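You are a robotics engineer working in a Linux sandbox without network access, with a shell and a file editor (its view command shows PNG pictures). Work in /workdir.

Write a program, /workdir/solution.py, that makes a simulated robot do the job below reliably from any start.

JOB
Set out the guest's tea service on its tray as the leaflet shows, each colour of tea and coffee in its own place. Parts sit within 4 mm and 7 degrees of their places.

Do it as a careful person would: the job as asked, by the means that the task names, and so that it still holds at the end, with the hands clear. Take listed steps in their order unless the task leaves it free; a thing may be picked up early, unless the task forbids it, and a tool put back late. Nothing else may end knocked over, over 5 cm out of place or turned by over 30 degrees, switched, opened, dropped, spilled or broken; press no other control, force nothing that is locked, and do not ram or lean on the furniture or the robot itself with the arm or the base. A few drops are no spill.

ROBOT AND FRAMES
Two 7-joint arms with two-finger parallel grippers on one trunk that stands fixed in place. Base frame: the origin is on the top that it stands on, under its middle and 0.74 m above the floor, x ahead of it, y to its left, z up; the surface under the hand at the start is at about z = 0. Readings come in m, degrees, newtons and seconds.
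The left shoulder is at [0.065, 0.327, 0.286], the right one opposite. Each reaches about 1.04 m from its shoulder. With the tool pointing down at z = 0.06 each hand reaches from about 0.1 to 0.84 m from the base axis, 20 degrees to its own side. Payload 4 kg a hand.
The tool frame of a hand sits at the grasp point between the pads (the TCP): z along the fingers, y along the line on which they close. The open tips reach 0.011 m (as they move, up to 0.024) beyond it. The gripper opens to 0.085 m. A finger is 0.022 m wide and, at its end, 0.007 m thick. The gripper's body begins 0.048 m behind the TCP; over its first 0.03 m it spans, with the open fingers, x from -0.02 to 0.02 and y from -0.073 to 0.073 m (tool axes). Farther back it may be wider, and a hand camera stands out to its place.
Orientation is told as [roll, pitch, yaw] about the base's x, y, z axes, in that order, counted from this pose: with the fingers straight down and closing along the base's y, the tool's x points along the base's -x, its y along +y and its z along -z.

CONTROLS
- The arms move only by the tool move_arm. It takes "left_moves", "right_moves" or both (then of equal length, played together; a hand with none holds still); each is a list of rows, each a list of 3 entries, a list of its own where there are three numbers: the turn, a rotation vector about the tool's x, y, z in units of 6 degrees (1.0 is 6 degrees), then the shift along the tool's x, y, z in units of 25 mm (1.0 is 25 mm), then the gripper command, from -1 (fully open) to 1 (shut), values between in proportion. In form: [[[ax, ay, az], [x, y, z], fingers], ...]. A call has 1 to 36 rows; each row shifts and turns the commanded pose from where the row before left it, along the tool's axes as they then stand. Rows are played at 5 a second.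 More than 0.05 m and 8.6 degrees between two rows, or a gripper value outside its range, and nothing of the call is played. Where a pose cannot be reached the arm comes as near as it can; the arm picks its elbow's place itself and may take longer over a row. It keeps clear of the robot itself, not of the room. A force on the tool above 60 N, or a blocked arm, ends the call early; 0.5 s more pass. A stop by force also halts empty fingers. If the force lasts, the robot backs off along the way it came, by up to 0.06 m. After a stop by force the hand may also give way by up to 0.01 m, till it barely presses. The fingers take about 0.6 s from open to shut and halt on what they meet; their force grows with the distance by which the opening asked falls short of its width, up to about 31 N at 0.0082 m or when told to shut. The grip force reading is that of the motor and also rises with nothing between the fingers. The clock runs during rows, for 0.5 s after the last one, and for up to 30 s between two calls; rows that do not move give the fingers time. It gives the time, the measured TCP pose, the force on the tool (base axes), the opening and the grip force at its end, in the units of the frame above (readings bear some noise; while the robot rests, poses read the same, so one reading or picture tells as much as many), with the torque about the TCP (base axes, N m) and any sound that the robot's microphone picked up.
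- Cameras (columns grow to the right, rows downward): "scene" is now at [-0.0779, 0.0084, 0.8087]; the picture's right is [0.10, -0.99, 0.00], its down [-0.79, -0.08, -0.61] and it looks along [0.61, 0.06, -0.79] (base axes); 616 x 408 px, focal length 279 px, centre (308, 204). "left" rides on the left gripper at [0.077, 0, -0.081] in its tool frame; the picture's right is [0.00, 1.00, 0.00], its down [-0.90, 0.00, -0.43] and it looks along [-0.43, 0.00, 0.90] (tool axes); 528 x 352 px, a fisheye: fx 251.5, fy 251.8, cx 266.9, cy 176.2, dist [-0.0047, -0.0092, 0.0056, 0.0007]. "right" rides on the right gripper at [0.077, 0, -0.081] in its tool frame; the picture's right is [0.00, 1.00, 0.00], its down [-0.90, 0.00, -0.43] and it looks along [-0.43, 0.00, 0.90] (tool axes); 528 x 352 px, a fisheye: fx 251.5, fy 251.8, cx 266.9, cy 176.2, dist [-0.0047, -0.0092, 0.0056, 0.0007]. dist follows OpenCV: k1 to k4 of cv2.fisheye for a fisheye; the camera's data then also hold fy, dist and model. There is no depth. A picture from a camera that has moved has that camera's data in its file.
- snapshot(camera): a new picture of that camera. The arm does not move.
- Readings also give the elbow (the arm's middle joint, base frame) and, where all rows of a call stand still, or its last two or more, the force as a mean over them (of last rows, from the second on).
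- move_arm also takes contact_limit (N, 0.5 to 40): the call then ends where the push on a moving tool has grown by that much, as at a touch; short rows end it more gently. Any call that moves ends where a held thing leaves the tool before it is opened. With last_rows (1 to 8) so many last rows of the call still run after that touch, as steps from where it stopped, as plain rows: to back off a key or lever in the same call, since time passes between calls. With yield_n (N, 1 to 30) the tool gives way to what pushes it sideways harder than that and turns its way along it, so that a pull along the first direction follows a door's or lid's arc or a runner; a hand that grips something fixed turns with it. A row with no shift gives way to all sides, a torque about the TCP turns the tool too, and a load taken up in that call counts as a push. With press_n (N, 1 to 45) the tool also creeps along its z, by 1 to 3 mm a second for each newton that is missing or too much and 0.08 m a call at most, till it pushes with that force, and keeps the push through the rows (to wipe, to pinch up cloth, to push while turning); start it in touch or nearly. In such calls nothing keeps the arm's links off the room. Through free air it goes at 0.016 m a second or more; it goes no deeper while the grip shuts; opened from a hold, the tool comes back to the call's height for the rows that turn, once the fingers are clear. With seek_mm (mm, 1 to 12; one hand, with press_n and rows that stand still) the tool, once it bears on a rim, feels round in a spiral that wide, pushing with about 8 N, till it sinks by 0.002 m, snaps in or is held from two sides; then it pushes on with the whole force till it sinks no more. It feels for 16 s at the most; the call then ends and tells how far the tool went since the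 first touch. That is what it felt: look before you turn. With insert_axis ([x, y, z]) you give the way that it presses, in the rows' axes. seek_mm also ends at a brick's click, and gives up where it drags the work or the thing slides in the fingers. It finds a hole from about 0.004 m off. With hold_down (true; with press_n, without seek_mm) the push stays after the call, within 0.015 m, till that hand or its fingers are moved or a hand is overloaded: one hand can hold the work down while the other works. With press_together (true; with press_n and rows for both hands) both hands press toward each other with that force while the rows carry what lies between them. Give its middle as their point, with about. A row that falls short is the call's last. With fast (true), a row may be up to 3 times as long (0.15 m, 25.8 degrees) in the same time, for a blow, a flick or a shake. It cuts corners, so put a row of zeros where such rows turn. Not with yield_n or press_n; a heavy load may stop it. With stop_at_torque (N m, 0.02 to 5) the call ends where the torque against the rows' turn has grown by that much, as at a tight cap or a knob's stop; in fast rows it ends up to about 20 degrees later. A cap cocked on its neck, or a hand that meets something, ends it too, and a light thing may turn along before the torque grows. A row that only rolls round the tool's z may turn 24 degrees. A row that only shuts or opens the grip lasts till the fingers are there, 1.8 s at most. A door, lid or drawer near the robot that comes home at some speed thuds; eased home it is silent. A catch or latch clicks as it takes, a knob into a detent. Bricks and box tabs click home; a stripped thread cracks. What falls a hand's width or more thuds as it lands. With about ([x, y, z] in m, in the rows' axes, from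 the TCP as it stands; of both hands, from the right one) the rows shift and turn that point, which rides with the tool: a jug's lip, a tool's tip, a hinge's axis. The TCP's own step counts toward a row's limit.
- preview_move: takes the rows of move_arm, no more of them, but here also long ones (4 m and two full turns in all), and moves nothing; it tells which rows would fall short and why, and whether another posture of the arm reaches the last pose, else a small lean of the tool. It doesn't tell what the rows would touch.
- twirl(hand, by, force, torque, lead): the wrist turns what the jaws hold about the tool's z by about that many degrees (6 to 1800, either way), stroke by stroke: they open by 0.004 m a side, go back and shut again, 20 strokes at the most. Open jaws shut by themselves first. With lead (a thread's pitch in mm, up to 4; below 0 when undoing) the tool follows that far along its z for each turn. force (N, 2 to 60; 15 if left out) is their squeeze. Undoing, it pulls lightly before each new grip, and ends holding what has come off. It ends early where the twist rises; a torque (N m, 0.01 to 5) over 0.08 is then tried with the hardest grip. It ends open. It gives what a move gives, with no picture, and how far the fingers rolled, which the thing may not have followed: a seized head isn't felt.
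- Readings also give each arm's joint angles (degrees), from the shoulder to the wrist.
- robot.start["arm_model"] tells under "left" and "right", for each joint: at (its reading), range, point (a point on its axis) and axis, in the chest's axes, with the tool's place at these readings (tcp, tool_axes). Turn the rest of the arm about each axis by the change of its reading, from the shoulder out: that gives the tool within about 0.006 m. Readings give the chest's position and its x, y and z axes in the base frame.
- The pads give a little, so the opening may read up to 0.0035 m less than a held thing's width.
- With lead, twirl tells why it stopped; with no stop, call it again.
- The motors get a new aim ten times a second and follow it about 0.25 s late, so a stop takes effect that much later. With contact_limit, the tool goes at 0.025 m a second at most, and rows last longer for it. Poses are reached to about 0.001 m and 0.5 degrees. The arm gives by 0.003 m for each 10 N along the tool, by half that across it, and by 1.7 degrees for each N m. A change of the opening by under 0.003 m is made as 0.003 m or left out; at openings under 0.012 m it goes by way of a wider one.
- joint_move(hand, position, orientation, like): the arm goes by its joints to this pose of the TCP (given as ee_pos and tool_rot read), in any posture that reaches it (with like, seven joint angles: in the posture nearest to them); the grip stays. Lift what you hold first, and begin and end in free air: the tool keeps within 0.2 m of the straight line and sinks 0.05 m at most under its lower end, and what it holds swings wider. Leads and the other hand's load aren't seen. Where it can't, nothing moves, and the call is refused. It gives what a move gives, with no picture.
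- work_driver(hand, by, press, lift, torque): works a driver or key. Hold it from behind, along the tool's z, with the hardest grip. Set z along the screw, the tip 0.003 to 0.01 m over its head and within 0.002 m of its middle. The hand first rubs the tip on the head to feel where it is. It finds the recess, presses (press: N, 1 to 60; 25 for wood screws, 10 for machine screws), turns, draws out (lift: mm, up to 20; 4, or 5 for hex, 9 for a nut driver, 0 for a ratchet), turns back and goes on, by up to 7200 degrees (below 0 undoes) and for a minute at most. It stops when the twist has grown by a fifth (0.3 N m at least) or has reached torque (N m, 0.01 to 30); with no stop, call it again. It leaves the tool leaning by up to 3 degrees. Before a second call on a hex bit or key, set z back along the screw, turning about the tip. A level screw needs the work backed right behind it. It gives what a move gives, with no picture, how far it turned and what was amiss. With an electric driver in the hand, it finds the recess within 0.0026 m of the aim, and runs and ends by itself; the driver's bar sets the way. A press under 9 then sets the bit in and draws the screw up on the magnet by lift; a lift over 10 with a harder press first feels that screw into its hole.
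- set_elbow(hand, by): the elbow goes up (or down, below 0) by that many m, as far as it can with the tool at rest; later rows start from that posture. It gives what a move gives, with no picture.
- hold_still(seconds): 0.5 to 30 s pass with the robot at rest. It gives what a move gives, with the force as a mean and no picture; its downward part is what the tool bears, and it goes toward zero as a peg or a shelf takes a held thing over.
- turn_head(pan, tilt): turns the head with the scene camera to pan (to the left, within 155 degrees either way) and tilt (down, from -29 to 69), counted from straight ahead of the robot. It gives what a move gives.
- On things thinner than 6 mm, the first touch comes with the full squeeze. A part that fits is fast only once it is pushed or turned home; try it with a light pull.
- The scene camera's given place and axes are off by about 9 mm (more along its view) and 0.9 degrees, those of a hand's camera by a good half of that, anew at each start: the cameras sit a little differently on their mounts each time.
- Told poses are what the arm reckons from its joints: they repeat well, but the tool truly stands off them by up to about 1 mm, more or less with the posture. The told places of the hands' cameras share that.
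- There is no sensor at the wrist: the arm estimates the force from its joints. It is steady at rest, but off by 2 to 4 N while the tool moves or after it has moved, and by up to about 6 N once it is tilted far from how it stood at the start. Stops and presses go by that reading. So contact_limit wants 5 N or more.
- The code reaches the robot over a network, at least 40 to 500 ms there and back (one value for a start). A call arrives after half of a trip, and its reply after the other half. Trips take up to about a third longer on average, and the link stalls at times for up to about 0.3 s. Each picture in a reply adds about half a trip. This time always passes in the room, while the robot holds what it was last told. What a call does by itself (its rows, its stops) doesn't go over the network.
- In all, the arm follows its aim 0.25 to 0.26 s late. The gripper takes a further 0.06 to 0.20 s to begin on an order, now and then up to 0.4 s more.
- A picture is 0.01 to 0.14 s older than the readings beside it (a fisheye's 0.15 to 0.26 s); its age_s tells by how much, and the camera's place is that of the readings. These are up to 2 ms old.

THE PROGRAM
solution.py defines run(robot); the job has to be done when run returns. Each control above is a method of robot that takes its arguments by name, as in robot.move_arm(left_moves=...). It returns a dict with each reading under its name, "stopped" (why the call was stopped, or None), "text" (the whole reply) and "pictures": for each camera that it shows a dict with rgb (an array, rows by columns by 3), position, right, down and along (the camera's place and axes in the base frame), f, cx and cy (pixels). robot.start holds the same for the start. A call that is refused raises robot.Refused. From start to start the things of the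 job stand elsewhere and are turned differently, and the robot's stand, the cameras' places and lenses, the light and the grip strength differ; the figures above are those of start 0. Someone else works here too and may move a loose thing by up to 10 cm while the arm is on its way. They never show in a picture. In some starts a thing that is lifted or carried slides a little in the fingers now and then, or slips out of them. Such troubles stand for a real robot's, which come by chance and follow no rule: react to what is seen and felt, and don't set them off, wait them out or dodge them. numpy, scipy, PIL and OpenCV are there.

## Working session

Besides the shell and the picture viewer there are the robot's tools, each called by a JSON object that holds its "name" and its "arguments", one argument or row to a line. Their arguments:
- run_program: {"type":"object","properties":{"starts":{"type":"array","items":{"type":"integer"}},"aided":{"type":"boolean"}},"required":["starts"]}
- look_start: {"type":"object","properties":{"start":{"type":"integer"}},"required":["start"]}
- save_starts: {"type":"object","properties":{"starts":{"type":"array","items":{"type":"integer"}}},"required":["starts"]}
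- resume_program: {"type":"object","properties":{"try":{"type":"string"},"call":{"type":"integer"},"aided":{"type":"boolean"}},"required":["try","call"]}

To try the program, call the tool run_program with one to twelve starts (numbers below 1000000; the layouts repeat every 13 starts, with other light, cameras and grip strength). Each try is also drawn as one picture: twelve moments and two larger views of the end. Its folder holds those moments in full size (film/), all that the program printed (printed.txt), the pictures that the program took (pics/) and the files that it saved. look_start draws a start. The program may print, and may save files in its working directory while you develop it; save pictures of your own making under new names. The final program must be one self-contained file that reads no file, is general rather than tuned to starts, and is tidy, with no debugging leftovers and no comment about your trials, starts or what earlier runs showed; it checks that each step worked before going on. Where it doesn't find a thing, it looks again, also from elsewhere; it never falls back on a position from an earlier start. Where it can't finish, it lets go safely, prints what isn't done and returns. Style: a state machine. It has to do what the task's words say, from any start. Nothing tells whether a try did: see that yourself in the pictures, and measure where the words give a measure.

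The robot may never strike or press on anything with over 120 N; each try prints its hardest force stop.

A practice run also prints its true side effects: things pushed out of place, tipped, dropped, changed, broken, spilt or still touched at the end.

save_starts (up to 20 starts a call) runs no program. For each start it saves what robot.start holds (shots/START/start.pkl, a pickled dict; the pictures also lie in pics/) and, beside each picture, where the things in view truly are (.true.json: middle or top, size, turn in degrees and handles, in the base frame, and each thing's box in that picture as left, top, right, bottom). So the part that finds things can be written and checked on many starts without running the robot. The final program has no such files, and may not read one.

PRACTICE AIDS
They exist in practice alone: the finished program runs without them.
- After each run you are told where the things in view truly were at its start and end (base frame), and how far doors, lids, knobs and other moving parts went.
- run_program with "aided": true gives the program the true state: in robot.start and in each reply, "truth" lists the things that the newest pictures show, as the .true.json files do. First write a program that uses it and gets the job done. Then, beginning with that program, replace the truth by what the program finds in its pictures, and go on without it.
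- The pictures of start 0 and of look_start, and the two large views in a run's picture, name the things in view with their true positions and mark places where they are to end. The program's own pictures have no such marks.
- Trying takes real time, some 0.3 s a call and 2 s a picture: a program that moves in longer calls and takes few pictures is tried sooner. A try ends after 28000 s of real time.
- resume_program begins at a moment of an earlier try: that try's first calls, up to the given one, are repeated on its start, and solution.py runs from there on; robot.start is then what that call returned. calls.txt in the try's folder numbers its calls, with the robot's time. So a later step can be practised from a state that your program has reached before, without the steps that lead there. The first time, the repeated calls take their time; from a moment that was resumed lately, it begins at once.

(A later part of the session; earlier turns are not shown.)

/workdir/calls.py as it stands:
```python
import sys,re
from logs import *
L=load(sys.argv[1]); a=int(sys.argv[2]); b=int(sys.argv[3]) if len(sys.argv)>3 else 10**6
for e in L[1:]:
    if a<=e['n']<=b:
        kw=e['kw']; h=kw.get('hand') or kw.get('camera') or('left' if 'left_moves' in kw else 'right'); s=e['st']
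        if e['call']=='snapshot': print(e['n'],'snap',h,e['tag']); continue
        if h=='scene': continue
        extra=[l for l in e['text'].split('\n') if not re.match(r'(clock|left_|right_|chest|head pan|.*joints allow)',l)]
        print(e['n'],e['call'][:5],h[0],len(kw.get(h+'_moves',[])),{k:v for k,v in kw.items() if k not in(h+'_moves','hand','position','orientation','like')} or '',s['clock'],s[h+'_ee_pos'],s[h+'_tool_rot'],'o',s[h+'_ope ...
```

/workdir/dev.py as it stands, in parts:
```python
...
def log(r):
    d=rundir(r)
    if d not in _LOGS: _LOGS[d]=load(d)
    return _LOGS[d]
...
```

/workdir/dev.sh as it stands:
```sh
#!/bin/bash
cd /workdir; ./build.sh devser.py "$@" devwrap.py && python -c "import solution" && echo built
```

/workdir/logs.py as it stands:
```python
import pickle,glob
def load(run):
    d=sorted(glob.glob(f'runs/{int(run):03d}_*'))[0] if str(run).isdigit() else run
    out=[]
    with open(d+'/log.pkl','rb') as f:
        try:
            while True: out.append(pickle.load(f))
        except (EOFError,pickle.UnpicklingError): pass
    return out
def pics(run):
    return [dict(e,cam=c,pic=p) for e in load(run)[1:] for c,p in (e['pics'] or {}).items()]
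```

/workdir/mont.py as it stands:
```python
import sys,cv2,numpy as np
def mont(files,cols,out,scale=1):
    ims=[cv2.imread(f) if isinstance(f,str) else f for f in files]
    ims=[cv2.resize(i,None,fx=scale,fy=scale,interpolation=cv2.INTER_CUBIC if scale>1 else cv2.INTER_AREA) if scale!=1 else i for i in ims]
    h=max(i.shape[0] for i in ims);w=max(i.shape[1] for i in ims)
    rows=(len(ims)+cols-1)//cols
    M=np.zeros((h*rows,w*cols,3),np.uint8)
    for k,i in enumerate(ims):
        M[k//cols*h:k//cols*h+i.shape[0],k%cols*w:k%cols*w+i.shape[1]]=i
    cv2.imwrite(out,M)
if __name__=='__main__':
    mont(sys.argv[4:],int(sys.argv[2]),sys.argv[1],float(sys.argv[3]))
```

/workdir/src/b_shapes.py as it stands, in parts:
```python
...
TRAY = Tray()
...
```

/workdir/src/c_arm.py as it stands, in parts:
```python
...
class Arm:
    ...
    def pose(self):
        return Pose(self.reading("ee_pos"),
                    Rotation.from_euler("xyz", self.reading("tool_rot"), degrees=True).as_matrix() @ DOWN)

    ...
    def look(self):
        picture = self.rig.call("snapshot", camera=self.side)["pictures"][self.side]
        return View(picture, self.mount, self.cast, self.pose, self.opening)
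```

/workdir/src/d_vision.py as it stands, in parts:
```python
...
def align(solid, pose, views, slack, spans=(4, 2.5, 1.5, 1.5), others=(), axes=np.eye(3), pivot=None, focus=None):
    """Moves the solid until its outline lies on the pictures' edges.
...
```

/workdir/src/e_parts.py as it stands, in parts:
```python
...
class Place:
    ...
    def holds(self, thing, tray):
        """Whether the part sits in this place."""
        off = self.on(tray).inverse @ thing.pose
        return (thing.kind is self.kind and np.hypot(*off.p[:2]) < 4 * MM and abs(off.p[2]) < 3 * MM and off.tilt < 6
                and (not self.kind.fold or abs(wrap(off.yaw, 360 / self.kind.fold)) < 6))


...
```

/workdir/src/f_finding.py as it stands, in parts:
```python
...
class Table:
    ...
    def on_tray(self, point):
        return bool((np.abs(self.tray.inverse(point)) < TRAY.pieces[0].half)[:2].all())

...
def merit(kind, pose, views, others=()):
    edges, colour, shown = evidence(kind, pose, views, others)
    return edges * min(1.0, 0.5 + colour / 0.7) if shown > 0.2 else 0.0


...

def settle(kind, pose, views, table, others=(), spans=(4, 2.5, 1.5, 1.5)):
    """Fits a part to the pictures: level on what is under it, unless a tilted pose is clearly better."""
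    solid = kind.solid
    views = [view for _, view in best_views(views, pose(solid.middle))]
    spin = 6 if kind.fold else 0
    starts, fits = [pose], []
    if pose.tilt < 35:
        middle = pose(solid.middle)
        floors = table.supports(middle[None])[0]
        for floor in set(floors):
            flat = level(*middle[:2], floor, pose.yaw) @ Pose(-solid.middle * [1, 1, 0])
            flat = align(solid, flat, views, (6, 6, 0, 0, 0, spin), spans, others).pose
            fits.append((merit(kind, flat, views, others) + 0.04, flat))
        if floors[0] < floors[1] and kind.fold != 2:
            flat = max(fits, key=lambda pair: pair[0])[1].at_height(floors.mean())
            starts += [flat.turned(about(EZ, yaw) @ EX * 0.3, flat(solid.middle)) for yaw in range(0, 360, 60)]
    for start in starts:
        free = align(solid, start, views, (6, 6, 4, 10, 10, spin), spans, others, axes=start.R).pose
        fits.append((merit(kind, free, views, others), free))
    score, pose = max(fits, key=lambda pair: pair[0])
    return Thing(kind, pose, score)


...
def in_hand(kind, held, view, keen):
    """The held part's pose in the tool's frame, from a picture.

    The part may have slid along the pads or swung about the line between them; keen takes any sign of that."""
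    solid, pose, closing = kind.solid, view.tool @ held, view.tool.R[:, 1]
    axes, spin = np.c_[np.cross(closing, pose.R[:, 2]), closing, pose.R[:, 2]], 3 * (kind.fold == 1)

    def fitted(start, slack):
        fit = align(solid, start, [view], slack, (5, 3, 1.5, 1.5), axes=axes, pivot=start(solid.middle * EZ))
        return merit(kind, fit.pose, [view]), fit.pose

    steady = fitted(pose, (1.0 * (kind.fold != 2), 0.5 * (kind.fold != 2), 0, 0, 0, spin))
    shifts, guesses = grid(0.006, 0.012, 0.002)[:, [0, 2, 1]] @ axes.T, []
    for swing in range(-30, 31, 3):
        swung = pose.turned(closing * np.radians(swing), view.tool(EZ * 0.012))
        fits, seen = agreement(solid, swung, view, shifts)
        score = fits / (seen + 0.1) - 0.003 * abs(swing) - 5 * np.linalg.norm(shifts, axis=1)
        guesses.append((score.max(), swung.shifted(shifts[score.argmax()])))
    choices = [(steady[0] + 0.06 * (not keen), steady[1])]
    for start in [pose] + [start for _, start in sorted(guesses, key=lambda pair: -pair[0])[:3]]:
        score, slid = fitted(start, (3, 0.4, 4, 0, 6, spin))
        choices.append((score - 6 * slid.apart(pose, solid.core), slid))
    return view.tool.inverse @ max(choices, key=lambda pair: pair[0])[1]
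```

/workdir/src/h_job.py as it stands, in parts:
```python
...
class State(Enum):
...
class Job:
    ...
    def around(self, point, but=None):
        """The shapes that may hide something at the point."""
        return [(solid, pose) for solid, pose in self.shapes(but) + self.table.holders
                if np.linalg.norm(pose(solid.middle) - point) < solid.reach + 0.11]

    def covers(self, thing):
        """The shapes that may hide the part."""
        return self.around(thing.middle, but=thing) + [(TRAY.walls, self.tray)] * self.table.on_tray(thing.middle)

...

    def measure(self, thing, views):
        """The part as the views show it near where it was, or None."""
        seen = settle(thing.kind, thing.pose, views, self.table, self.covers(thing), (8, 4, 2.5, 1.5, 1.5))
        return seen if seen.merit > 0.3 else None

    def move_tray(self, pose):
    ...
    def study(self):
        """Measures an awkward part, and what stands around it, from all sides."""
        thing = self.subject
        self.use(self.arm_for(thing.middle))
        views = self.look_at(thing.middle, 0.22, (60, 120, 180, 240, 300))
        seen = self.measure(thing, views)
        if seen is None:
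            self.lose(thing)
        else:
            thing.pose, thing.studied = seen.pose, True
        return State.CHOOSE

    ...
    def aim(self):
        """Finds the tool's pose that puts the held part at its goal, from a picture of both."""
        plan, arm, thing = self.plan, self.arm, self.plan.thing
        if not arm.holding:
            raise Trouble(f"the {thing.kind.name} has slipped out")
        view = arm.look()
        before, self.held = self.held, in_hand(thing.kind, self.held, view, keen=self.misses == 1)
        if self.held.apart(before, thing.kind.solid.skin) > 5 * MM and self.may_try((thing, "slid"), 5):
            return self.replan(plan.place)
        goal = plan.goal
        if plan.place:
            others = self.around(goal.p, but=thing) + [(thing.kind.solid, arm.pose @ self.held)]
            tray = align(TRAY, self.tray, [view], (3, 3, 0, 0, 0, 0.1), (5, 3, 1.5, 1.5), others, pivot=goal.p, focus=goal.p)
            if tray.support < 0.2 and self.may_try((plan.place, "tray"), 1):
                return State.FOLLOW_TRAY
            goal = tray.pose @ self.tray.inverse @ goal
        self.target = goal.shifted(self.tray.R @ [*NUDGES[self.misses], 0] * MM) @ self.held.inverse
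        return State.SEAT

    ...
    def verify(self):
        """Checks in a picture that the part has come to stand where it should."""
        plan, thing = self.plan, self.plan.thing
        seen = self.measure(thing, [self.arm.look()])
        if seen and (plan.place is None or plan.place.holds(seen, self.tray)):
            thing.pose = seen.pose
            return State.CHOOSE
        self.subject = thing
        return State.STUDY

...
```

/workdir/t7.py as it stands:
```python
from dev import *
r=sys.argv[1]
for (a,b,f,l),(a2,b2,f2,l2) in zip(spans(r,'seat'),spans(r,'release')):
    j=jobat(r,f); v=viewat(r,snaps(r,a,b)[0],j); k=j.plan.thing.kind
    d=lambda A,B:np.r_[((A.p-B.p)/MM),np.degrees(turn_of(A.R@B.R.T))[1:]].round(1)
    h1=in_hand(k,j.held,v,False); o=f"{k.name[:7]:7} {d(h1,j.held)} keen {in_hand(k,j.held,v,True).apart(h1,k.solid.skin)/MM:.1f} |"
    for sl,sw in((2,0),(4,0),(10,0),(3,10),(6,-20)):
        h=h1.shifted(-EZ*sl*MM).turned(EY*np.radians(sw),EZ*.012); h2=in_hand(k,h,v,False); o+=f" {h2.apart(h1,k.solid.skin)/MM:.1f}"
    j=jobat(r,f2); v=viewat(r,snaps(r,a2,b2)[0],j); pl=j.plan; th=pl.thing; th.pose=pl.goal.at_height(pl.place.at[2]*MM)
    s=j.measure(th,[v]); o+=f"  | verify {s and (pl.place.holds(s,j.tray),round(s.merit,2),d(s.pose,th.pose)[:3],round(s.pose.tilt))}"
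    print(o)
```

View /workdir/v/a.png

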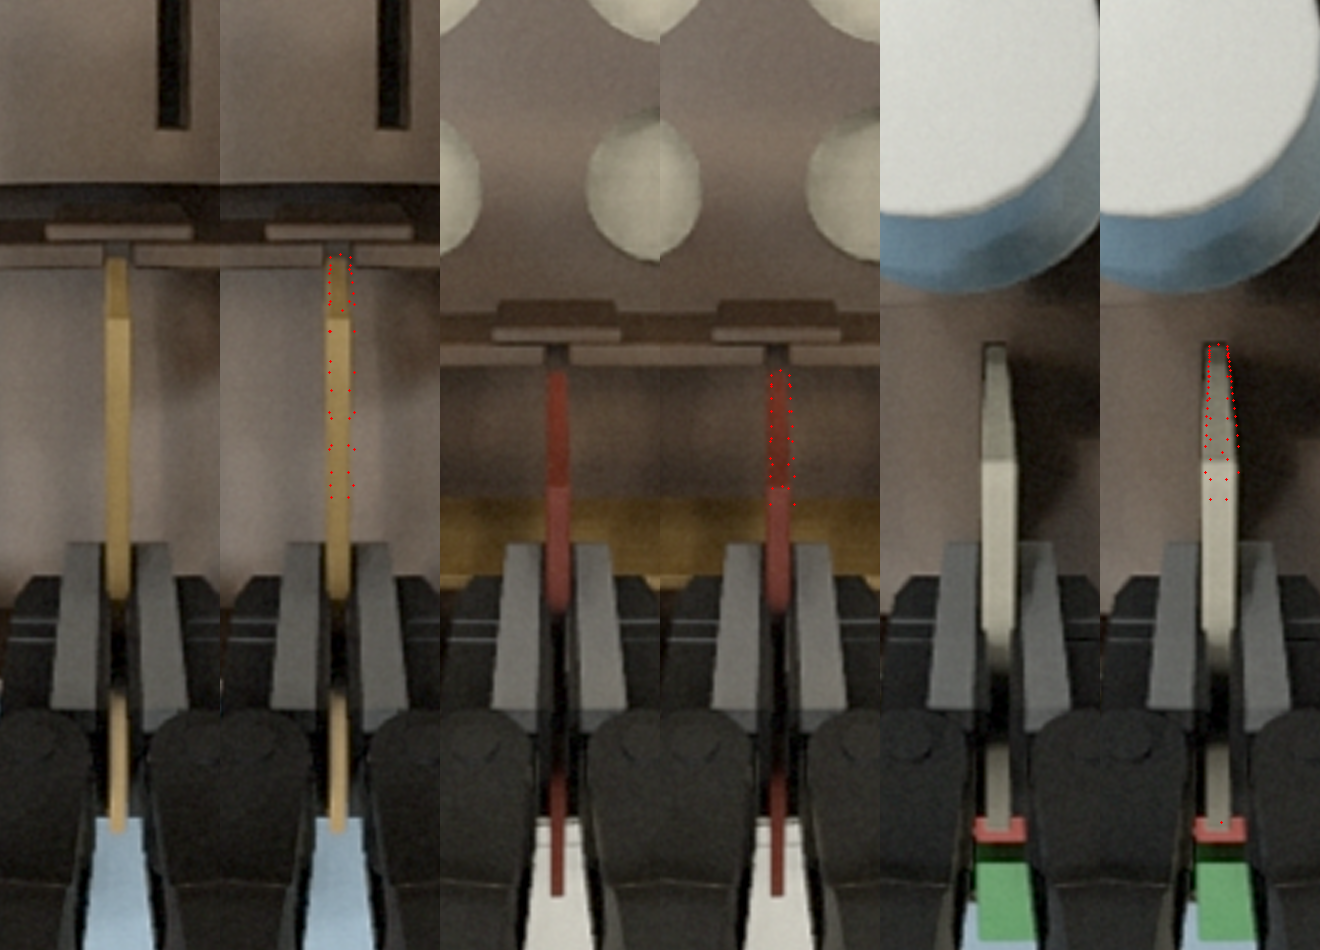

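```bash
cd /workdir && python - <<'E'
def sub(f,a,b,n=1):
    s=open('/workdir/src/'+f).read(); assert s.count(a)>=1,(f,a); open('/workdir/src/'+f,'w').write(s.replace(a,b) if n==0 else s.replace(a,b,n))
sub('f_finding.py','''def settle(kind, pose, views, table, others=(), spans=(4, 2.5, 1.5, 1.5)):
    """Fits a part to the pictures: level on what is under it, unless a tilted pose is clearly better."""''','''def settle(kind, pose, views, table, others=(), spans=(4, 2.5, 1.5, 1.5), favour=0.04):
    """Fits a part to the pictures: level on what is under it, unless a tilted pose is better by favour."""''')
sub('f_finding.py','''    starts, fits = [pose], []
''','''    starts, fits = [pose], []
''')
sub('f_finding.py','fits.append((merit(kind, flat, views, others) + 0.04, flat))','fits.append((merit(kind, flat, views, others) * (1 + favour), flat))')
sub('f_finding.py','favour=0.04):','favour=0.06):')
sub('f_finding.py','''    steady = fitted(pose, (1.0 * (kind.fold != 2), 0.5 * (kind.fold != 2), 0, 0, 0, spin))
''','''    if kind.fold == 2:
        return held
    steady = fitted(pose, (1.0, 0.5, 0, 0, 0, spin))
''')
sub('h_job.py','''    def measure(self, thing, views):
        """The part as the views show it near where it was, or None."""
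        seen = settle(thing.kind, thing.pose, views, self.table, self.covers(thing), (8, 4, 2.5, 1.5, 1.5))
        return seen if seen.merit > 0.3 else None
''','''    def measure(self, thing, views, **options):
        """The part as the views show it near where it was, or None."""
        seen = settle(thing.kind, thing.pose, views, self.table, self.covers(thing), (8, 4, 2.5, 1.5, 1.5), **options)
        return seen if seen.merit > 0.32 else None

    def tray_near(self, point, views, others):
        """The tray as the views show it around a point."""
        return align(TRAY, self.tray, views, (3, 3, 0, 0, 0, 0.1), (5, 3, 1.5, 1.5), others, pivot=point, focus=point)

    def note(self, thing, seen, views):
        """Notes a part's measured pose; on the tray, that is counted from the tray in the same views."""
        thing.pose = seen.pose
        if self.table.on_tray(thing.middle):
            thing.pose = self.tray @ self.tray_near(thing.middle, views, self.around(thing.middle)).pose.inverse @ seen.pose
''')
sub('h_job.py','''            thing.pose, thing.studied = seen.pose, True
''','''            self.note(thing, seen, views)
            thing.studied = True
''')
sub('h_job.py','''            others = self.around(goal.p, but=thing) + [(thing.kind.solid, arm.pose @ self.held)]
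            tray = align(TRAY, self.tray, [view], (3, 3, 0, 0, 0, 0.1), (5, 3, 1.5, 1.5), others, pivot=goal.p, focus=goal.p)
''','''            tray = self.tray_near(goal.p, [view], self.around(goal.p, but=thing) + [(thing.kind.solid, arm.pose @ self.held)])
''')
sub('h_job.py','''        seen = self.measure(thing, [self.arm.look()])
        if seen and (plan.place is None or plan.place.holds(seen, self.tray)):
            thing.pose = seen.pose
            return State.CHOOSE
        self.subject = thing
''','''        views = [self.arm.look()]
        seen = self.measure(thing, views, favour=0.25)
        if seen:
            self.note(thing, seen, views)
            if plan.place is None or plan.place.holds(thing, self.tray):
                return State.CHOOSE
        self.subject = thing
''')
E
sed -i 's/s=j.measure(th,\[v\]); o+=.*/G=th.pose; s=j.measure(th,[v],favour=.25); j.note(th,s,[v]); o+=f"  | verify {pl.place.holds(th,j.tray)} {s.merit:.2f} {d(th.pose,G)[:3]} {th.pose.tilt:.0f} {wrap(th.pose.yaw-G.yaw):.1f}"/' t7.py; python t7.py 16 | cut -d'|' -f3 | paste - - ; python t2.py | grep -v '^runs' | cut -c1-150 | grep -v mats; ./dev.sh
```

```text
 verify True 1.00 [ 0.1  0.9 -0.5] 0 -0.4	 verify True 0.51 [-0.7  0.4 -0.5] 0 0.0
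 verify True 1.02 [-0.1 -0.1 -0.5] 0 -0.1	 verify True 0.92 [-0.1 -1.5  1. ] 0 -0.2
 verify True 1.05 [ 1.3 -0.9  1. ] 0 0.0	 verify True 1.01 [1.  0.4 1. ] 0 -0.2
 verify True 1.06 [-0.2 -0.1  0.5] 0 0.0	 verify True 1.03 [-0.   0.4  0.5] 0 0.0
 verify True 0.83 [1.  0.4 0.5] 0 -0.0	 verify True 0.82 [ 0.7 -0.6  0.5] 0 0.0
 verify True 0.74 [0.7 0.9 0.5] 0 -0.0	 verify True 0.85 [-0.  -0.   0.5] 0 0.0
 verify True 0.95 [ 1.1 -0.1  0.5] 0 0.0	 verify True 0.94 [-0.1 -0.7  0.5] 0 0.0
 verify True 0.88 [ 0.7  0.8 -0. ] 0 -0.3	 verify True 0.97 [-0.3  0.4  0.5] 0 -0.0
 verify True 0.95 [-0.5  0.7  0.5] 0 -0.0	 verify True 0.80 [ 1.3  2.  -1. ] 0 1.3
 verify True 0.72 [ 0.5  1.2 -1. ] 0 -1.9	
    berry tea [0.466 0.772 0.027] tilt 6 yaw 3 m 0.55 | err 7.9 tilt 0 yaw -88.0
    cup [ 0.678 -0.079  0.027] tilt 86 yaw -31 m 0.52 | err 1.6 tilt 86 yaw -30.0
    breakfast tea [0.548 0.363 0.035] tilt 1 yaw 0 m 0.74 | err 1.5 tilt 0 yaw 90.0
    gold capsule [0.711 0.732 0.023] tilt 0 yaw 0 m 0.63 | err 5.8 tilt 19 yaw -109.0
    water bottle [0.496 0.085 0.077] tilt 0 yaw -0 m 0.62 | err 2.5 tilt 0 yaw -4.0
    gold capsule [0.63  0.733 0.023] tilt 0 yaw 0 m 0.63 | err 5.6 tilt 19 yaw -176.0
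    water bottle [0.425 0.088 0.078] tilt 0 yaw 0 m 0.53 | err 3.3 tilt 0 yaw 90.0
    water bottle [0.515 0.099 0.077] tilt 0 yaw 0 m 0.48 | err 2.6 tilt 0 yaw 137.0
    welcome card [0.588 0.227 0.051] tilt 0 yaw 89 m 0.57 | err 5.1 tilt 0 yaw 90.0
    gold capsule [0.727 0.709 0.021] tilt 19 yaw 3 m 0.66 | err 1.8 tilt 20 yaw -142.0
    gold capsule [0.72  0.787 0.021] tilt 22 yaw -2 m 0.67 | err 1.5 tilt 22 yaw -140.0
    cup [0.724 0.017 0.024] tilt 86 yaw -148 m 0.43 | err 2.7 tilt 86 yaw -148.0
    breakfast tea [0.563 0.244 0.035] tilt 1 yaw 2 m 0.68 | err 1.5 tilt 0 yaw -88.0
    cup [ 0.72  -0.091  0.032] tilt 1 yaw 88 m 0.60 | err 4.1 tilt 0 yaw 89.0
    water bottle [ 0.642 -0.297  0.076] tilt 1 yaw -0 m 0.58 | err 1.7 tilt 0 yaw 177.0
    cup [ 0.726 -0.37   0.028] tilt 7 yaw -164 m 0.55 | err 3.5 tilt 0 yaw -165.0
    gold capsule [0.718 0.658 0.021] tilt 22 yaw 2 m 0.67 | err 3.0 tilt 22 yaw 83.0
    welcome card [0.588 0.135 0.051] tilt 0 yaw 91 m 0.60 | err 4.0 tilt 0 yaw 90.0

lower divider  [0.75 0.77 0.79] false []
upper divider  [0.74 0.78 0.81] false []
breakfast tea  [0.67 0.68 0.75] false []
mint tea       [0.67 0.67 0.71] false []
camomile tea   [0.77 0.79 0.81] false []
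berry tea      [0.55 0.65 0.75] false []
milk pot       [0.63 0.69 0.79] false []
teal capsule   [0.66 0.73 0.76] false []
gold capsule   [0.63 0.66 0.76] false []
welcome card   [0.57 0.57 0.65] false []
water bottle   [0.48 0.53 0.62] false []
saucer         [0.67 0.68 0.73] false []
cup            [0.43 0.56 0.64] false []
built
```

{"name": "run_program", "arguments": {
  "starts": [16,20,15],
  "aided": true
}}

```text
start 16: the simulator could not run this start; take another

start 20: the program ran to its end; ended at 1209 s after 564 calls; force stops 0; side effects: none; picture: runs/017_start20/film.png
truly, at the start (base frame, m): tea tray middle [0.53, 0.465, 0.017], turned 90.0 degrees; saucer middle [0.448, 0.115, 0.019], turned 90.0 degrees; coffee cup middle [0.701, 0.058, 0.037], turned -69.0 degrees; small water bottle middle [0.234, 0.122, 0.066], turned -14.0 degrees; saucer middle [0.574, 0.115, 0.019], turned 90.0 degrees; coffee cup middle [0.665, 0.235, 0.037], turned -79.0 degrees; small water bottle middle [0.523, 0.243, 0.075], turned 0.0 degrees; welcome card middle [0.59, 0.232, 0.052], turned 90.0 degrees; lower divider middle [0.42, 0.732, 0.025], turned 90.0 degrees; upper divider middle [0.48, 0.731, 0.029], turned 90.0 degrees; breakfast tea carton middle [0.542, 0.785, 0.034], turned -176.0 degrees; mint tea carton middle [0.446, 0.867, 0.034], turned -125.0 degrees; camomile tea carton middle [0.548, 0.699, 0.034], turned 90.0 degrees; berry tea carton middle [0.518, 0.847, 0.034], turned -48.0 degrees; coffee capsule middle [0.715, 0.377, 0.014], turned 11.0 degrees; coffee capsule middle [0.613, 0.771, 0.023], turned 90.0 degrees
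truly, at the end (base frame, m): tea tray middle [0.53, 0.465, 0.017], turned 90.0 degrees; saucer middle [0.448, 0.115, 0.019], turned 90.0 degrees; coffee cup middle [0.701, 0.058, 0.037], turned -69.0 degrees; small water bottle middle [0.455, 0.404, 0.073], turned 46.0 degrees; saucer middle [0.574, 0.115, 0.019], turned 90.0 degrees; coffee cup middle [0.666, 0.235, 0.037], turned -79.0 degrees; small water bottle middle [0.455, 0.337, 0.073], turned 15.0 degrees; welcome card middle [0.448, 0.476, 0.05], turned 90.0 degrees; lower divider middle [0.459, 0.572, 0.024], turned 90.0 degrees; upper divider middle [0.458, 0.573, 0.028], turned 0.0 degrees; breakfast tea carton middle [0.435, 0.55, 0.033], turned 180.0 degrees; mint tea carton middle [0.434, 0.597, 0.033], turned -180.0 degrees; camomile tea carton middle [0.484, 0.549, 0.033], turned 91.0 degrees; berry tea carton middle [0.482, 0.598, 0.033], turned -90.0 degrees; coffee capsule middle [0.631, 0.551, 0.021], turned 26.0 degrees; coffee capsule middle [0.631, 0.604, 0.021], turned 63.0 degrees
carry: the left hand fell short: stopped in row 9 (left hand): the held thing left the tool; the commanded pose is now the measured one
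Not done: the welcome card is not in its place.
Not done: the saucer is not in its place.
Not done: the saucer is not in its place.
Not done: the cup is not in its place.
Not done: the cup is not in its place.
real s 1057 cpu 133 calls 564 clock 1208.5

start 15: the program ran to its end; ended at 1123 s after 431 calls; force stops 0; side effects: tea pod0 on the floor; picture: runs/017_start15/film.png
truly, at the start (base frame, m): tea tray middle [0.53, 0.315, 0.017], turned 90.0 degrees; saucer middle [0.448, -0.035, 0.019], turned 90.0 degrees; coffee cup middle [0.676, -0.047, 0.037], turned 90.0 degrees; small water bottle middle [0.252, 0.015, 0.066], turned -56.0 degrees; saucer middle [0.574, -0.035, 0.019], turned 90.0 degrees; coffee cup middle [0.706, 0.16, 0.028], turned -83.0 degrees; small water bottle middle [0.496, 0.086, 0.075], turned -4.0 degrees; welcome card middle [0.59, 0.082, 0.052], turned 90.0 degrees; lower divider middle [0.42, 0.573, 0.025], turned 90.0 degrees; upper divider middle [0.48, 0.573, 0.029], turned 90.0 degrees; breakfast tea carton middle [0.519, 0.592, 0.034], turned 18.0 degrees; mint tea carton middle [0.477, 0.668, 0.034], turned -174.0 degrees; camomile tea carton middle [0.547, 0.523, 0.034], turned 100.0 degrees; berry tea carton middle [0.548, 0.685, 0.034], turned 90.0 degrees; coffee capsule middle [0.712, 0.736, 0.019], turned -109.0 degrees; coffee capsule middle [0.613, 0.613, 0.023], turned 90.0 degrees
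truly, at the end (base frame, m): tea tray middle [0.53, 0.315, 0.017], turned 90.0 degrees; saucer middle [0.448, -0.035, 0.019], turned 90.0 degrees; coffee cup middle [0.676, -0.047, 0.037], turned 90.0 degrees; small water bottle middle [0.252, 0.015, 0.066], turned -56.0 degrees; saucer middle [0.574, -0.035, 0.019], turned 90.0 degrees; coffee cup middle [0.706, 0.16, 0.028], turned -83.0 degrees; small water bottle middle [0.496, 0.086, 0.075], turned -4.0 degrees; welcome card middle [0.59, 0.082, 0.052], turned 90.0 degrees; lower divider middle [0.459, 0.422, 0.024], turned 90.0 degrees; upper divider middle [0.459, 0.422, 0.028], turned 0.0 degrees; breakfast tea carton middle [0.436, 0.4, 0.033], turned 0.0 degrees; mint tea carton middle [0.435, 0.447, 0.033], turned -179.0 degrees; camomile tea carton middle [0.484, 0.399, 0.033], turned 90.0 degrees; berry tea carton middle [0.483, 0.446, 0.033], turned 90.0 degrees; coffee capsule middle [0.631, 0.4, 0.021], turned 74.0 degrees; coffee capsule middle [0.583, 0.454, 0.021], turned -148.0 degrees
carry: the left hand fell short: stopped in row 7 (left hand): the held thing left the tool; the commanded pose is now the measured one
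Not done: the gold capsule is not in its place.
Not done: the water bottle is not in its place.
Not done: the water bottle is not in its place.
Not done: the welcome card is not in its place.
Not done: the saucer is not in its place.
Not done: the saucer is not in its place.
Not done: the cup is not in its place.
Not done: the cup is not in its place.
real s 885 cpu 107 calls 431 clock 1122.5
```

```bash
cd /workdir; for s in 20 15; do echo == $s; grep -v -E "(approach -> GRASP|grasp -> CARRY|carry -> AIM|aim -> SEAT|seat -> RELEASE|release -> VERIFY|verify -> CHOOSE|choose -> CHOOSE)" runs/017_start$s/trace.txt | cut -c1-200; done
```

```text
== 20
0-5 t20 cpu2 find_tray -> SURVEY 
5-33 t85 cpu27 survey -> CHOOSE []
33-33 t85 cpu0 choose -> APPROACH lower divider left cost 0.1 at [0.419 0.731 0.025] tilt 0 lean 0,0 
46-49 t138 cpu0 seat -> AIM 
50-53 t144 cpu0 seat -> AIM 
54-57 t150 cpu0 seat -> AIM 
65-65 t164 cpu0 choose -> APPROACH upper divider left cost 0.3 at [0.48  0.73  0.029] tilt 0 lean 0,0 
79-82 t194 cpu0 seat -> AIM 
83-86 t201 cpu0 seat -> AIM 
87-90 t207 cpu0 seat -> AIM 
91-94 t214 cpu0 seat -> AIM 
95-98 t220 cpu0 seat -> AIM 
99-102 t226 cpu0 seat -> AIM 
103-106 t233 cpu0 seat -> AIM 
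114-114 t248 cpu0 choose -> APPROACH breakfast tea left cost 0.1 at [0.542 0.785 0.034] tilt 0 lean 0,0 
136-136 t288 cpu0 choose -> APPROACH mint tea left cost 0.2 at [0.446 0.866 0.034] tilt 0 lean 0,0 
157-157 t326 cpu1 choose -> APPROACH camomile tea left cost 1.1 at [0.548 0.698 0.034] tilt 0 lean 0,0 
178-178 t366 cpu2 choose -> APPROACH berry tea left cost 4.4 at [0.518 0.847 0.034] tilt 0 lean 0,0 
199-199 t409 cpu1 choose -> APPROACH milk pot left cost 0.9 at [0.685 0.707 0.022] tilt 0 lean 10,10 
220-220 t447 cpu3 choose -> APPROACH milk pot left cost 3.2 at [0.611 0.832 0.022] tilt 0 lean 10,10 
241-241 t485 cpu3 choose -> APPROACH teal capsule left cost 0.5 at [0.603 0.713 0.023] tilt 0 lean 0,0 
262-262 t523 cpu1 choose -> APPROACH teal capsule left cost 0.5 at [0.696 0.522 0.014] tilt 0 lean 0,0 
283-283 t557 cpu4 choose -> APPROACH gold capsule left cost 0.5 at [0.715 0.376 0.014] tilt 0 lean 0,0 
297-300 t589 cpu0 seat -> AIM 
308-308 t601 cpu1 choose -> APPROACH gold capsule left cost 1.0 at [0.613 0.771 0.023] tilt 0 lean 10,10 
319-321 t622 cpu0 carry -> TROUBLE the left hand fell short: stopped in row 9 (left hand): the held thing left the tool; the commanded pose is now the measured one 
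321-323 t625 cpu0 recover -> CHOOSE 
323-323 t625 cpu0 choose -> SEARCH 
323-330 t648 cpu1 search -> CHOOSE []
330-330 t648 cpu1 choose -> APPROACH gold capsule left cost 0.5 at [0.608 0.691 0.023] tilt 0 lean 0,0 
351-351 t680 cpu1 choose -> APPROACH water bottle left cost 0.0 at [0.524 0.243 0.075] tilt 0 lean 0,0 
372-372 t717 cpu0 choose -> APPROACH water bottle left cost 0.0 at [0.234 0.121 0.066] tilt 0 lean 0,0 
392-392 t754 cpu0 choose -> APPROACH welcome card left cost 0.2 at [0.59  0.233 0.052] tilt 0 lean 0,0 
405-408 t786 cpu0 seat -> AIM 
409-412 t792 cpu0 seat -> AIM 
413-416 t799 cpu0 seat -> AIM 
423-424 t812 cpu0 verify -> STUDY 
424-435 t843 cpu1 study -> CHOOSE 
435-435 t843 cpu0 choose -> APPROACH welcome card left cost 0.1 at [0.448 0.482 0.065] tilt 5 lean 5,0 
435-440 t851 cpu0 approach -> CHOOSE 
440-440 t851 cpu0 choose -> SEARCH 
440-447 t878 cpu2 search -> CHOOSE ['welcome card']
447-447 t878 cpu0 choose -> SURVEY 
447-476 t946 cpu13 survey -> CHOOSE ['welcome card']
476-476 t946 cpu0 choose -> SURVEY 
476-505 t1026 cpu18 survey -> CHOOSE ['welcome card']
505-505 t1026 cpu0 choose -> SURVEY 
505-534 t1108 cpu18 survey -> CHOOSE ['welcome card']
534-534 t1108 cpu0 choose -> SURVEY 
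534-563 t1189 cpu17 survey -> CHOOSE ['welcome card']
563-563 t1189 cpu0 choose -> SURVEY 
563-563 t1189 cpu0 survey -> FINISH ['welcome card']
563-564 t1208 cpu0 finish -> DONE 
== 15
0-5 t19 cpu2 find_tray -> SURVEY 
5-32 t97 cpu28 survey -> CHOOSE []
32-32 t97 cpu0 choose -> APPROACH lower divider left cost 0.1 at [0.419 0.572 0.025] tilt 0 lean 0,0 
52-52 t166 cpu0 choose -> APPROACH upper divider left cost 0.4 at [0.479 0.572 0.029] tilt 0 lean 0,0 
66-69 t200 cpu0 seat -> AIM 
70-73 t208 cpu0 seat -> AIM 
74-77 t216 cpu0 seat -> AIM 
85-85 t233 cpu0 choose -> APPROACH breakfast tea left cost 0.4 at [0.519 0.591 0.034] tilt 0 lean 0,0 
106-106 t278 cpu0 choose -> APPROACH mint tea left cost 0.4 at [0.477 0.667 0.034] tilt 0 lean 0,0 
127-127 t321 cpu0 choose -> APPROACH camomile tea left cost 1.1 at [0.547 0.522 0.034] tilt 0 lean 0,0 
148-148 t367 cpu1 choose -> APPROACH berry tea left cost 3.6 at [0.548 0.684 0.034] tilt 0 lean 0,0 
169-169 t411 cpu1 choose -> APPROACH milk pot left cost 0.1 at [0.683 0.634 0.022] tilt 0 lean 0,0 
190-190 t455 cpu3 choose -> APPROACH milk pot left cost 2.2 at [0.613 0.684 0.022] tilt 0 lean 0,0 
211-211 t500 cpu3 choose -> APPROACH teal capsule left cost 0.5 at [0.613 0.54  0.023] tilt 0 lean 0,0 
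232-232 t542 cpu1 choose -> APPROACH teal capsule left cost 0.5 at [0.723 0.387 0.014] tilt 0 lean 0,0 
253-253 t583 cpu1 choose -> APPROACH gold capsule left cost 0.5 at [0.613 0.612 0.023] tilt 0 lean 0,0 
274-274 t623 cpu2 choose -> APPROACH gold capsule left cost 2.4 at [0.711 0.732 0.023] tilt 0 lean 20,20 
274-280 t636 cpu0 approach -> CHOOSE 
280-280 t636 cpu2 choose -> APPROACH gold capsule left cost 4.9 at [0.711 0.735 0.02 ] tilt 19 lean 15,30 
291-293 t666 cpu0 carry -> TROUBLE the left hand fell short: stopped in row 7 (left hand): the held thing left the tool; the commanded pose is now the measured one 
293-295 t670 cpu0 recover -> CHOOSE 
295-295 t670 cpu0 choose -> SEARCH 
295-302 t695 cpu0 search -> CHOOSE ['gold capsule']
302-302 t695 cpu0 choose -> SURVEY 
302-330 t774 cpu15 survey -> CHOOSE []
330-330 t774 cpu0 choose -> STUDY 
330-341 t820 cpu0 study -> CHOOSE 
341-341 t820 cpu0 choose -> SEARCH 
341-347 t851 cpu0 search -> CHOOSE ['gold capsule']
347-347 t851 cpu0 choose -> SURVEY 
347-374 t928 cpu11 survey -> CHOOSE ['gold capsule']
374-374 t928 cpu0 choose -> SURVEY 
374-402 t1017 cpu10 survey -> CHOOSE ['gold capsule']
402-402 t1017 cpu0 choose -> SURVEY 
402-430 t1107 cpu13 survey -> CHOOSE ['gold capsule']
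430-430 t1107 cpu0 choose -> SURVEY 
430-430 t1107 cpu0 survey -> FINISH ['gold capsule']
430-431 t1122 cpu0 finish -> DONE 
```

View /workdir/runs/017_start20/film.png

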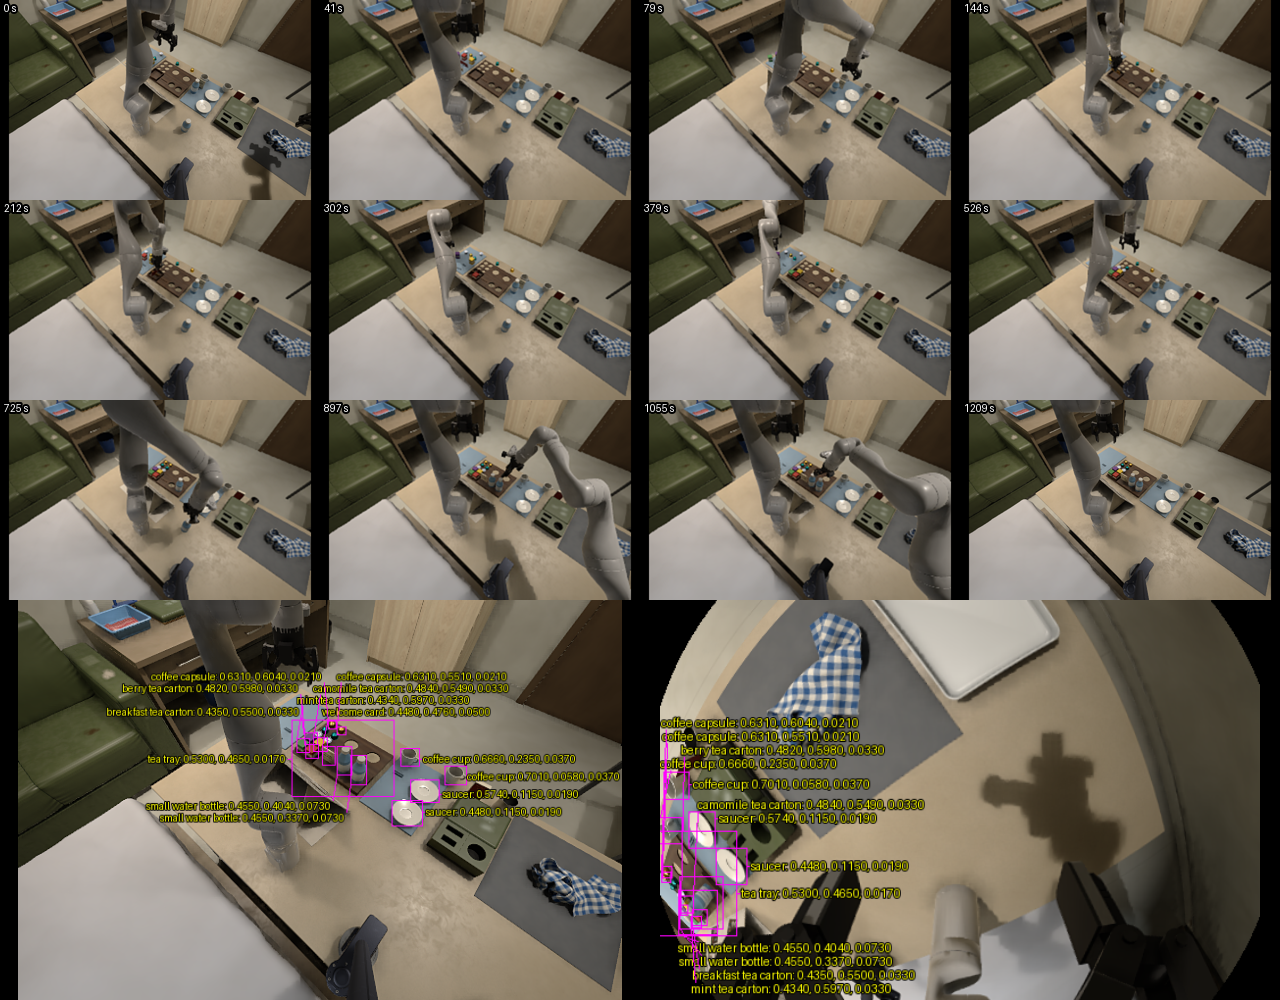

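```bash
cd /workdir && python calls.py 017_start20 314 323 | cut -c1-250; echo; python calls.py 017_start15 286 295 | cut -c1-250; python - <<'E'
from dev import *
for r,n in(('017_start20',321),('017_start15',293)):
    L=log(r); print(np.round([np.r_[x[0],x[1]] for x in L[n]['kw']['left_moves']],2)[:12]); print(L[n]['text'][:1500])
E
```

```text
[[ 0.    0.    0.    0.1  -0.   -0.59]
 [ 0.    0.    0.    0.    0.    0.  ]
 [-0.03 -0.    0.18 -0.38  0.28 -0.07]
 [-0.06 -0.01  0.35 -0.75  0.57 -0.13]
 [-0.06 -0.    0.35 -0.73  0.6  -0.13]
 [-0.06 -0.    0.35 -0.71  0.62 -0.12]
 [-0.06  0.    0.35 -0.69  0.65 -0.12]
 [-0.06  0.    0.35 -0.66  0.68 -0.12]
 [-0.06  0.01  0.35 -0.64  0.7  -0.11]
 [-0.03  0.    0.18 -0.3   0.36 -0.05]
 [-0.    0.    0.    0.    0.    0.  ]
 [ 0.    0.    0.   -0.08  0.    0.43]]
clock: 621.7
left_ee_pos: [0.6271, 0.6159, 0.0747]
left_tool_rot: [0.0, 10.3, -133.8]
left_contact_force: [1.5, 1.3, 0.3]
left_torque: [-0.12, 0.09, 0.16]
left_opening: 0.0232
left_gripper_force: 0.1
left_joint angles: [-25.5, 50.2, -0.7, 74.0, 5.9, 46.4, -24.9]
left_elbow: [0.3491, 0.4742, 0.555]
right_ee_pos: [0.3598, -0.5499, 0.3804]
right_tool_rot: [-0.2, 0.2, 145.2]
right_contact_force: [-2.7, 1.6, -0.8]
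right_torque: [-0.33, -0.38, 0.01]
right_opening: 0.0853
right_gripper_force: 0.1
right_joint angles: [-35.1, 7.7, 1.8, 84.6, -0.4, 87.5, 2.0]
right_elbow: [0.103, -0.367, 0.7028]
left joints allow a turn about the tool's z of: [230.0, -190.0]
chest position: [0.0, 0.0001, 0.2855]
chest axes: [[1.0, 0.0, 0.0], [0.0, 1.0, 0.0], [0.0, 0.0, 1.0]]
head pan, tilt: [41.3, 57.0]
stopped in row 9 (left hand): the held thing left the tool; the commanded pose is now the measured one
[[ 0.    0.    0.    0.09  0.06 -0.44]
 [ 0.    0.    0.    0.    0.    0.  ]
 [ 0.23  0.03 -0.38 -0.47  0.13 -0.08]
 [ 0.45  0.09 -0.76 -0.96  0.22 -0.17]
 [ 0.44  0.13 -0.76 -0.97  0.14 -0.19]
 [ 0.43  0.17 -0.76 -0.97  0.05 -0.21]
 [ 0.41  0.2  -0.76 -0.97 -0.04 -0.23]
 [ 0.39  0.24 -0.76 -0.96 -0.12 -0.24]
 [ 0.37  0.27 -0.76 -0.94 -0.21 -0.26]
 [ 0.35  0.3  -0.76 -0.91 -0.29 -0.28]
 [ 0.32  0.33 -0.76 -0.88 -0.38 -0.29]
 [ 0.29  0.36 -0.76 -0.83 -0.45 -0.31]]
clock: 665.7
left_ee_pos: [0.6807, 0.6258, 0.066]
left_tool_rot: [0.6, 14.1, -97.1]
left_contact_force: [-1.5, -1.7, -0.9]
left_torque: [0.27, -0.36, -0.08]
left_opening: 0.0232
left_gripper_force: 0.0
left_joint angles: [-14.2, 59.7, 14.9, 56.0, -0.8, 57.9, -61.4]
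left_elbow: [0.4118, 0.425, 0.4971]
right_ee_pos: [0.3597, -0.5495, 0.3801]
right_tool_rot: [-0.2, 0.1, 145.2]
right_contact_force: [2.1, -1.3, 0.2]
right_torque: [0.02, 0.43, 0.02]
right_opening: 0.0851
right_gripper_force: 0.1
right_joint angles: [-32.1, 7.6, 5.2, 84.8, -0.9, 87.5, 2.5]
right_elbow: [0.105, -0.365, 0.703]
left joints allow a turn about the tool's z of: [260.0, -130.0]
chest position: [-0.0, 0.0001, 0.2857]
chest axes: [[1.0, 0.0, 0.0], [0.0, 1.0, 0.0], [0.0, 0.0, 1.0]]
head pan, tilt: [27.0, 56.7]
stopped in row 7 (left hand): the held thing left the tool; the commanded pose is now the measured oneTraceback (most recent call last):
  File "/workdir/calls.py", line 3, in <module>
    L=load(sys.argv[1]); a=int(sys.argv[2]); b=int(sys.argv[3]) if len(sys.argv)>3 else 10**6
  File "/workdir/logs.py", line 5, in load
    with open(d+'/log.pkl','rb') as f:
         ~~~~^^^^^^^^^^^^^^^^^^^
FileNotFoundError: [Errno 2] No such file or directory: '017_start20/log.pkl'
Traceback (most recent call last):
  File "/workdir/calls.py", line 3, in <module>
    L=load(sys.argv[1]); a=int(sys.argv[2]); b=int(sys.argv[3]) if len(sys.argv)>3 else 10**6
  File "/workdir/logs.py", line 5, in load
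    with open(d+'/log.pkl','rb') as f:
         ~~~~^^^^^^^^^^^^^^^^^^^
FileNotFoundError: [Errno 2] No such file or directory: '017_start15/log.pkl'
```

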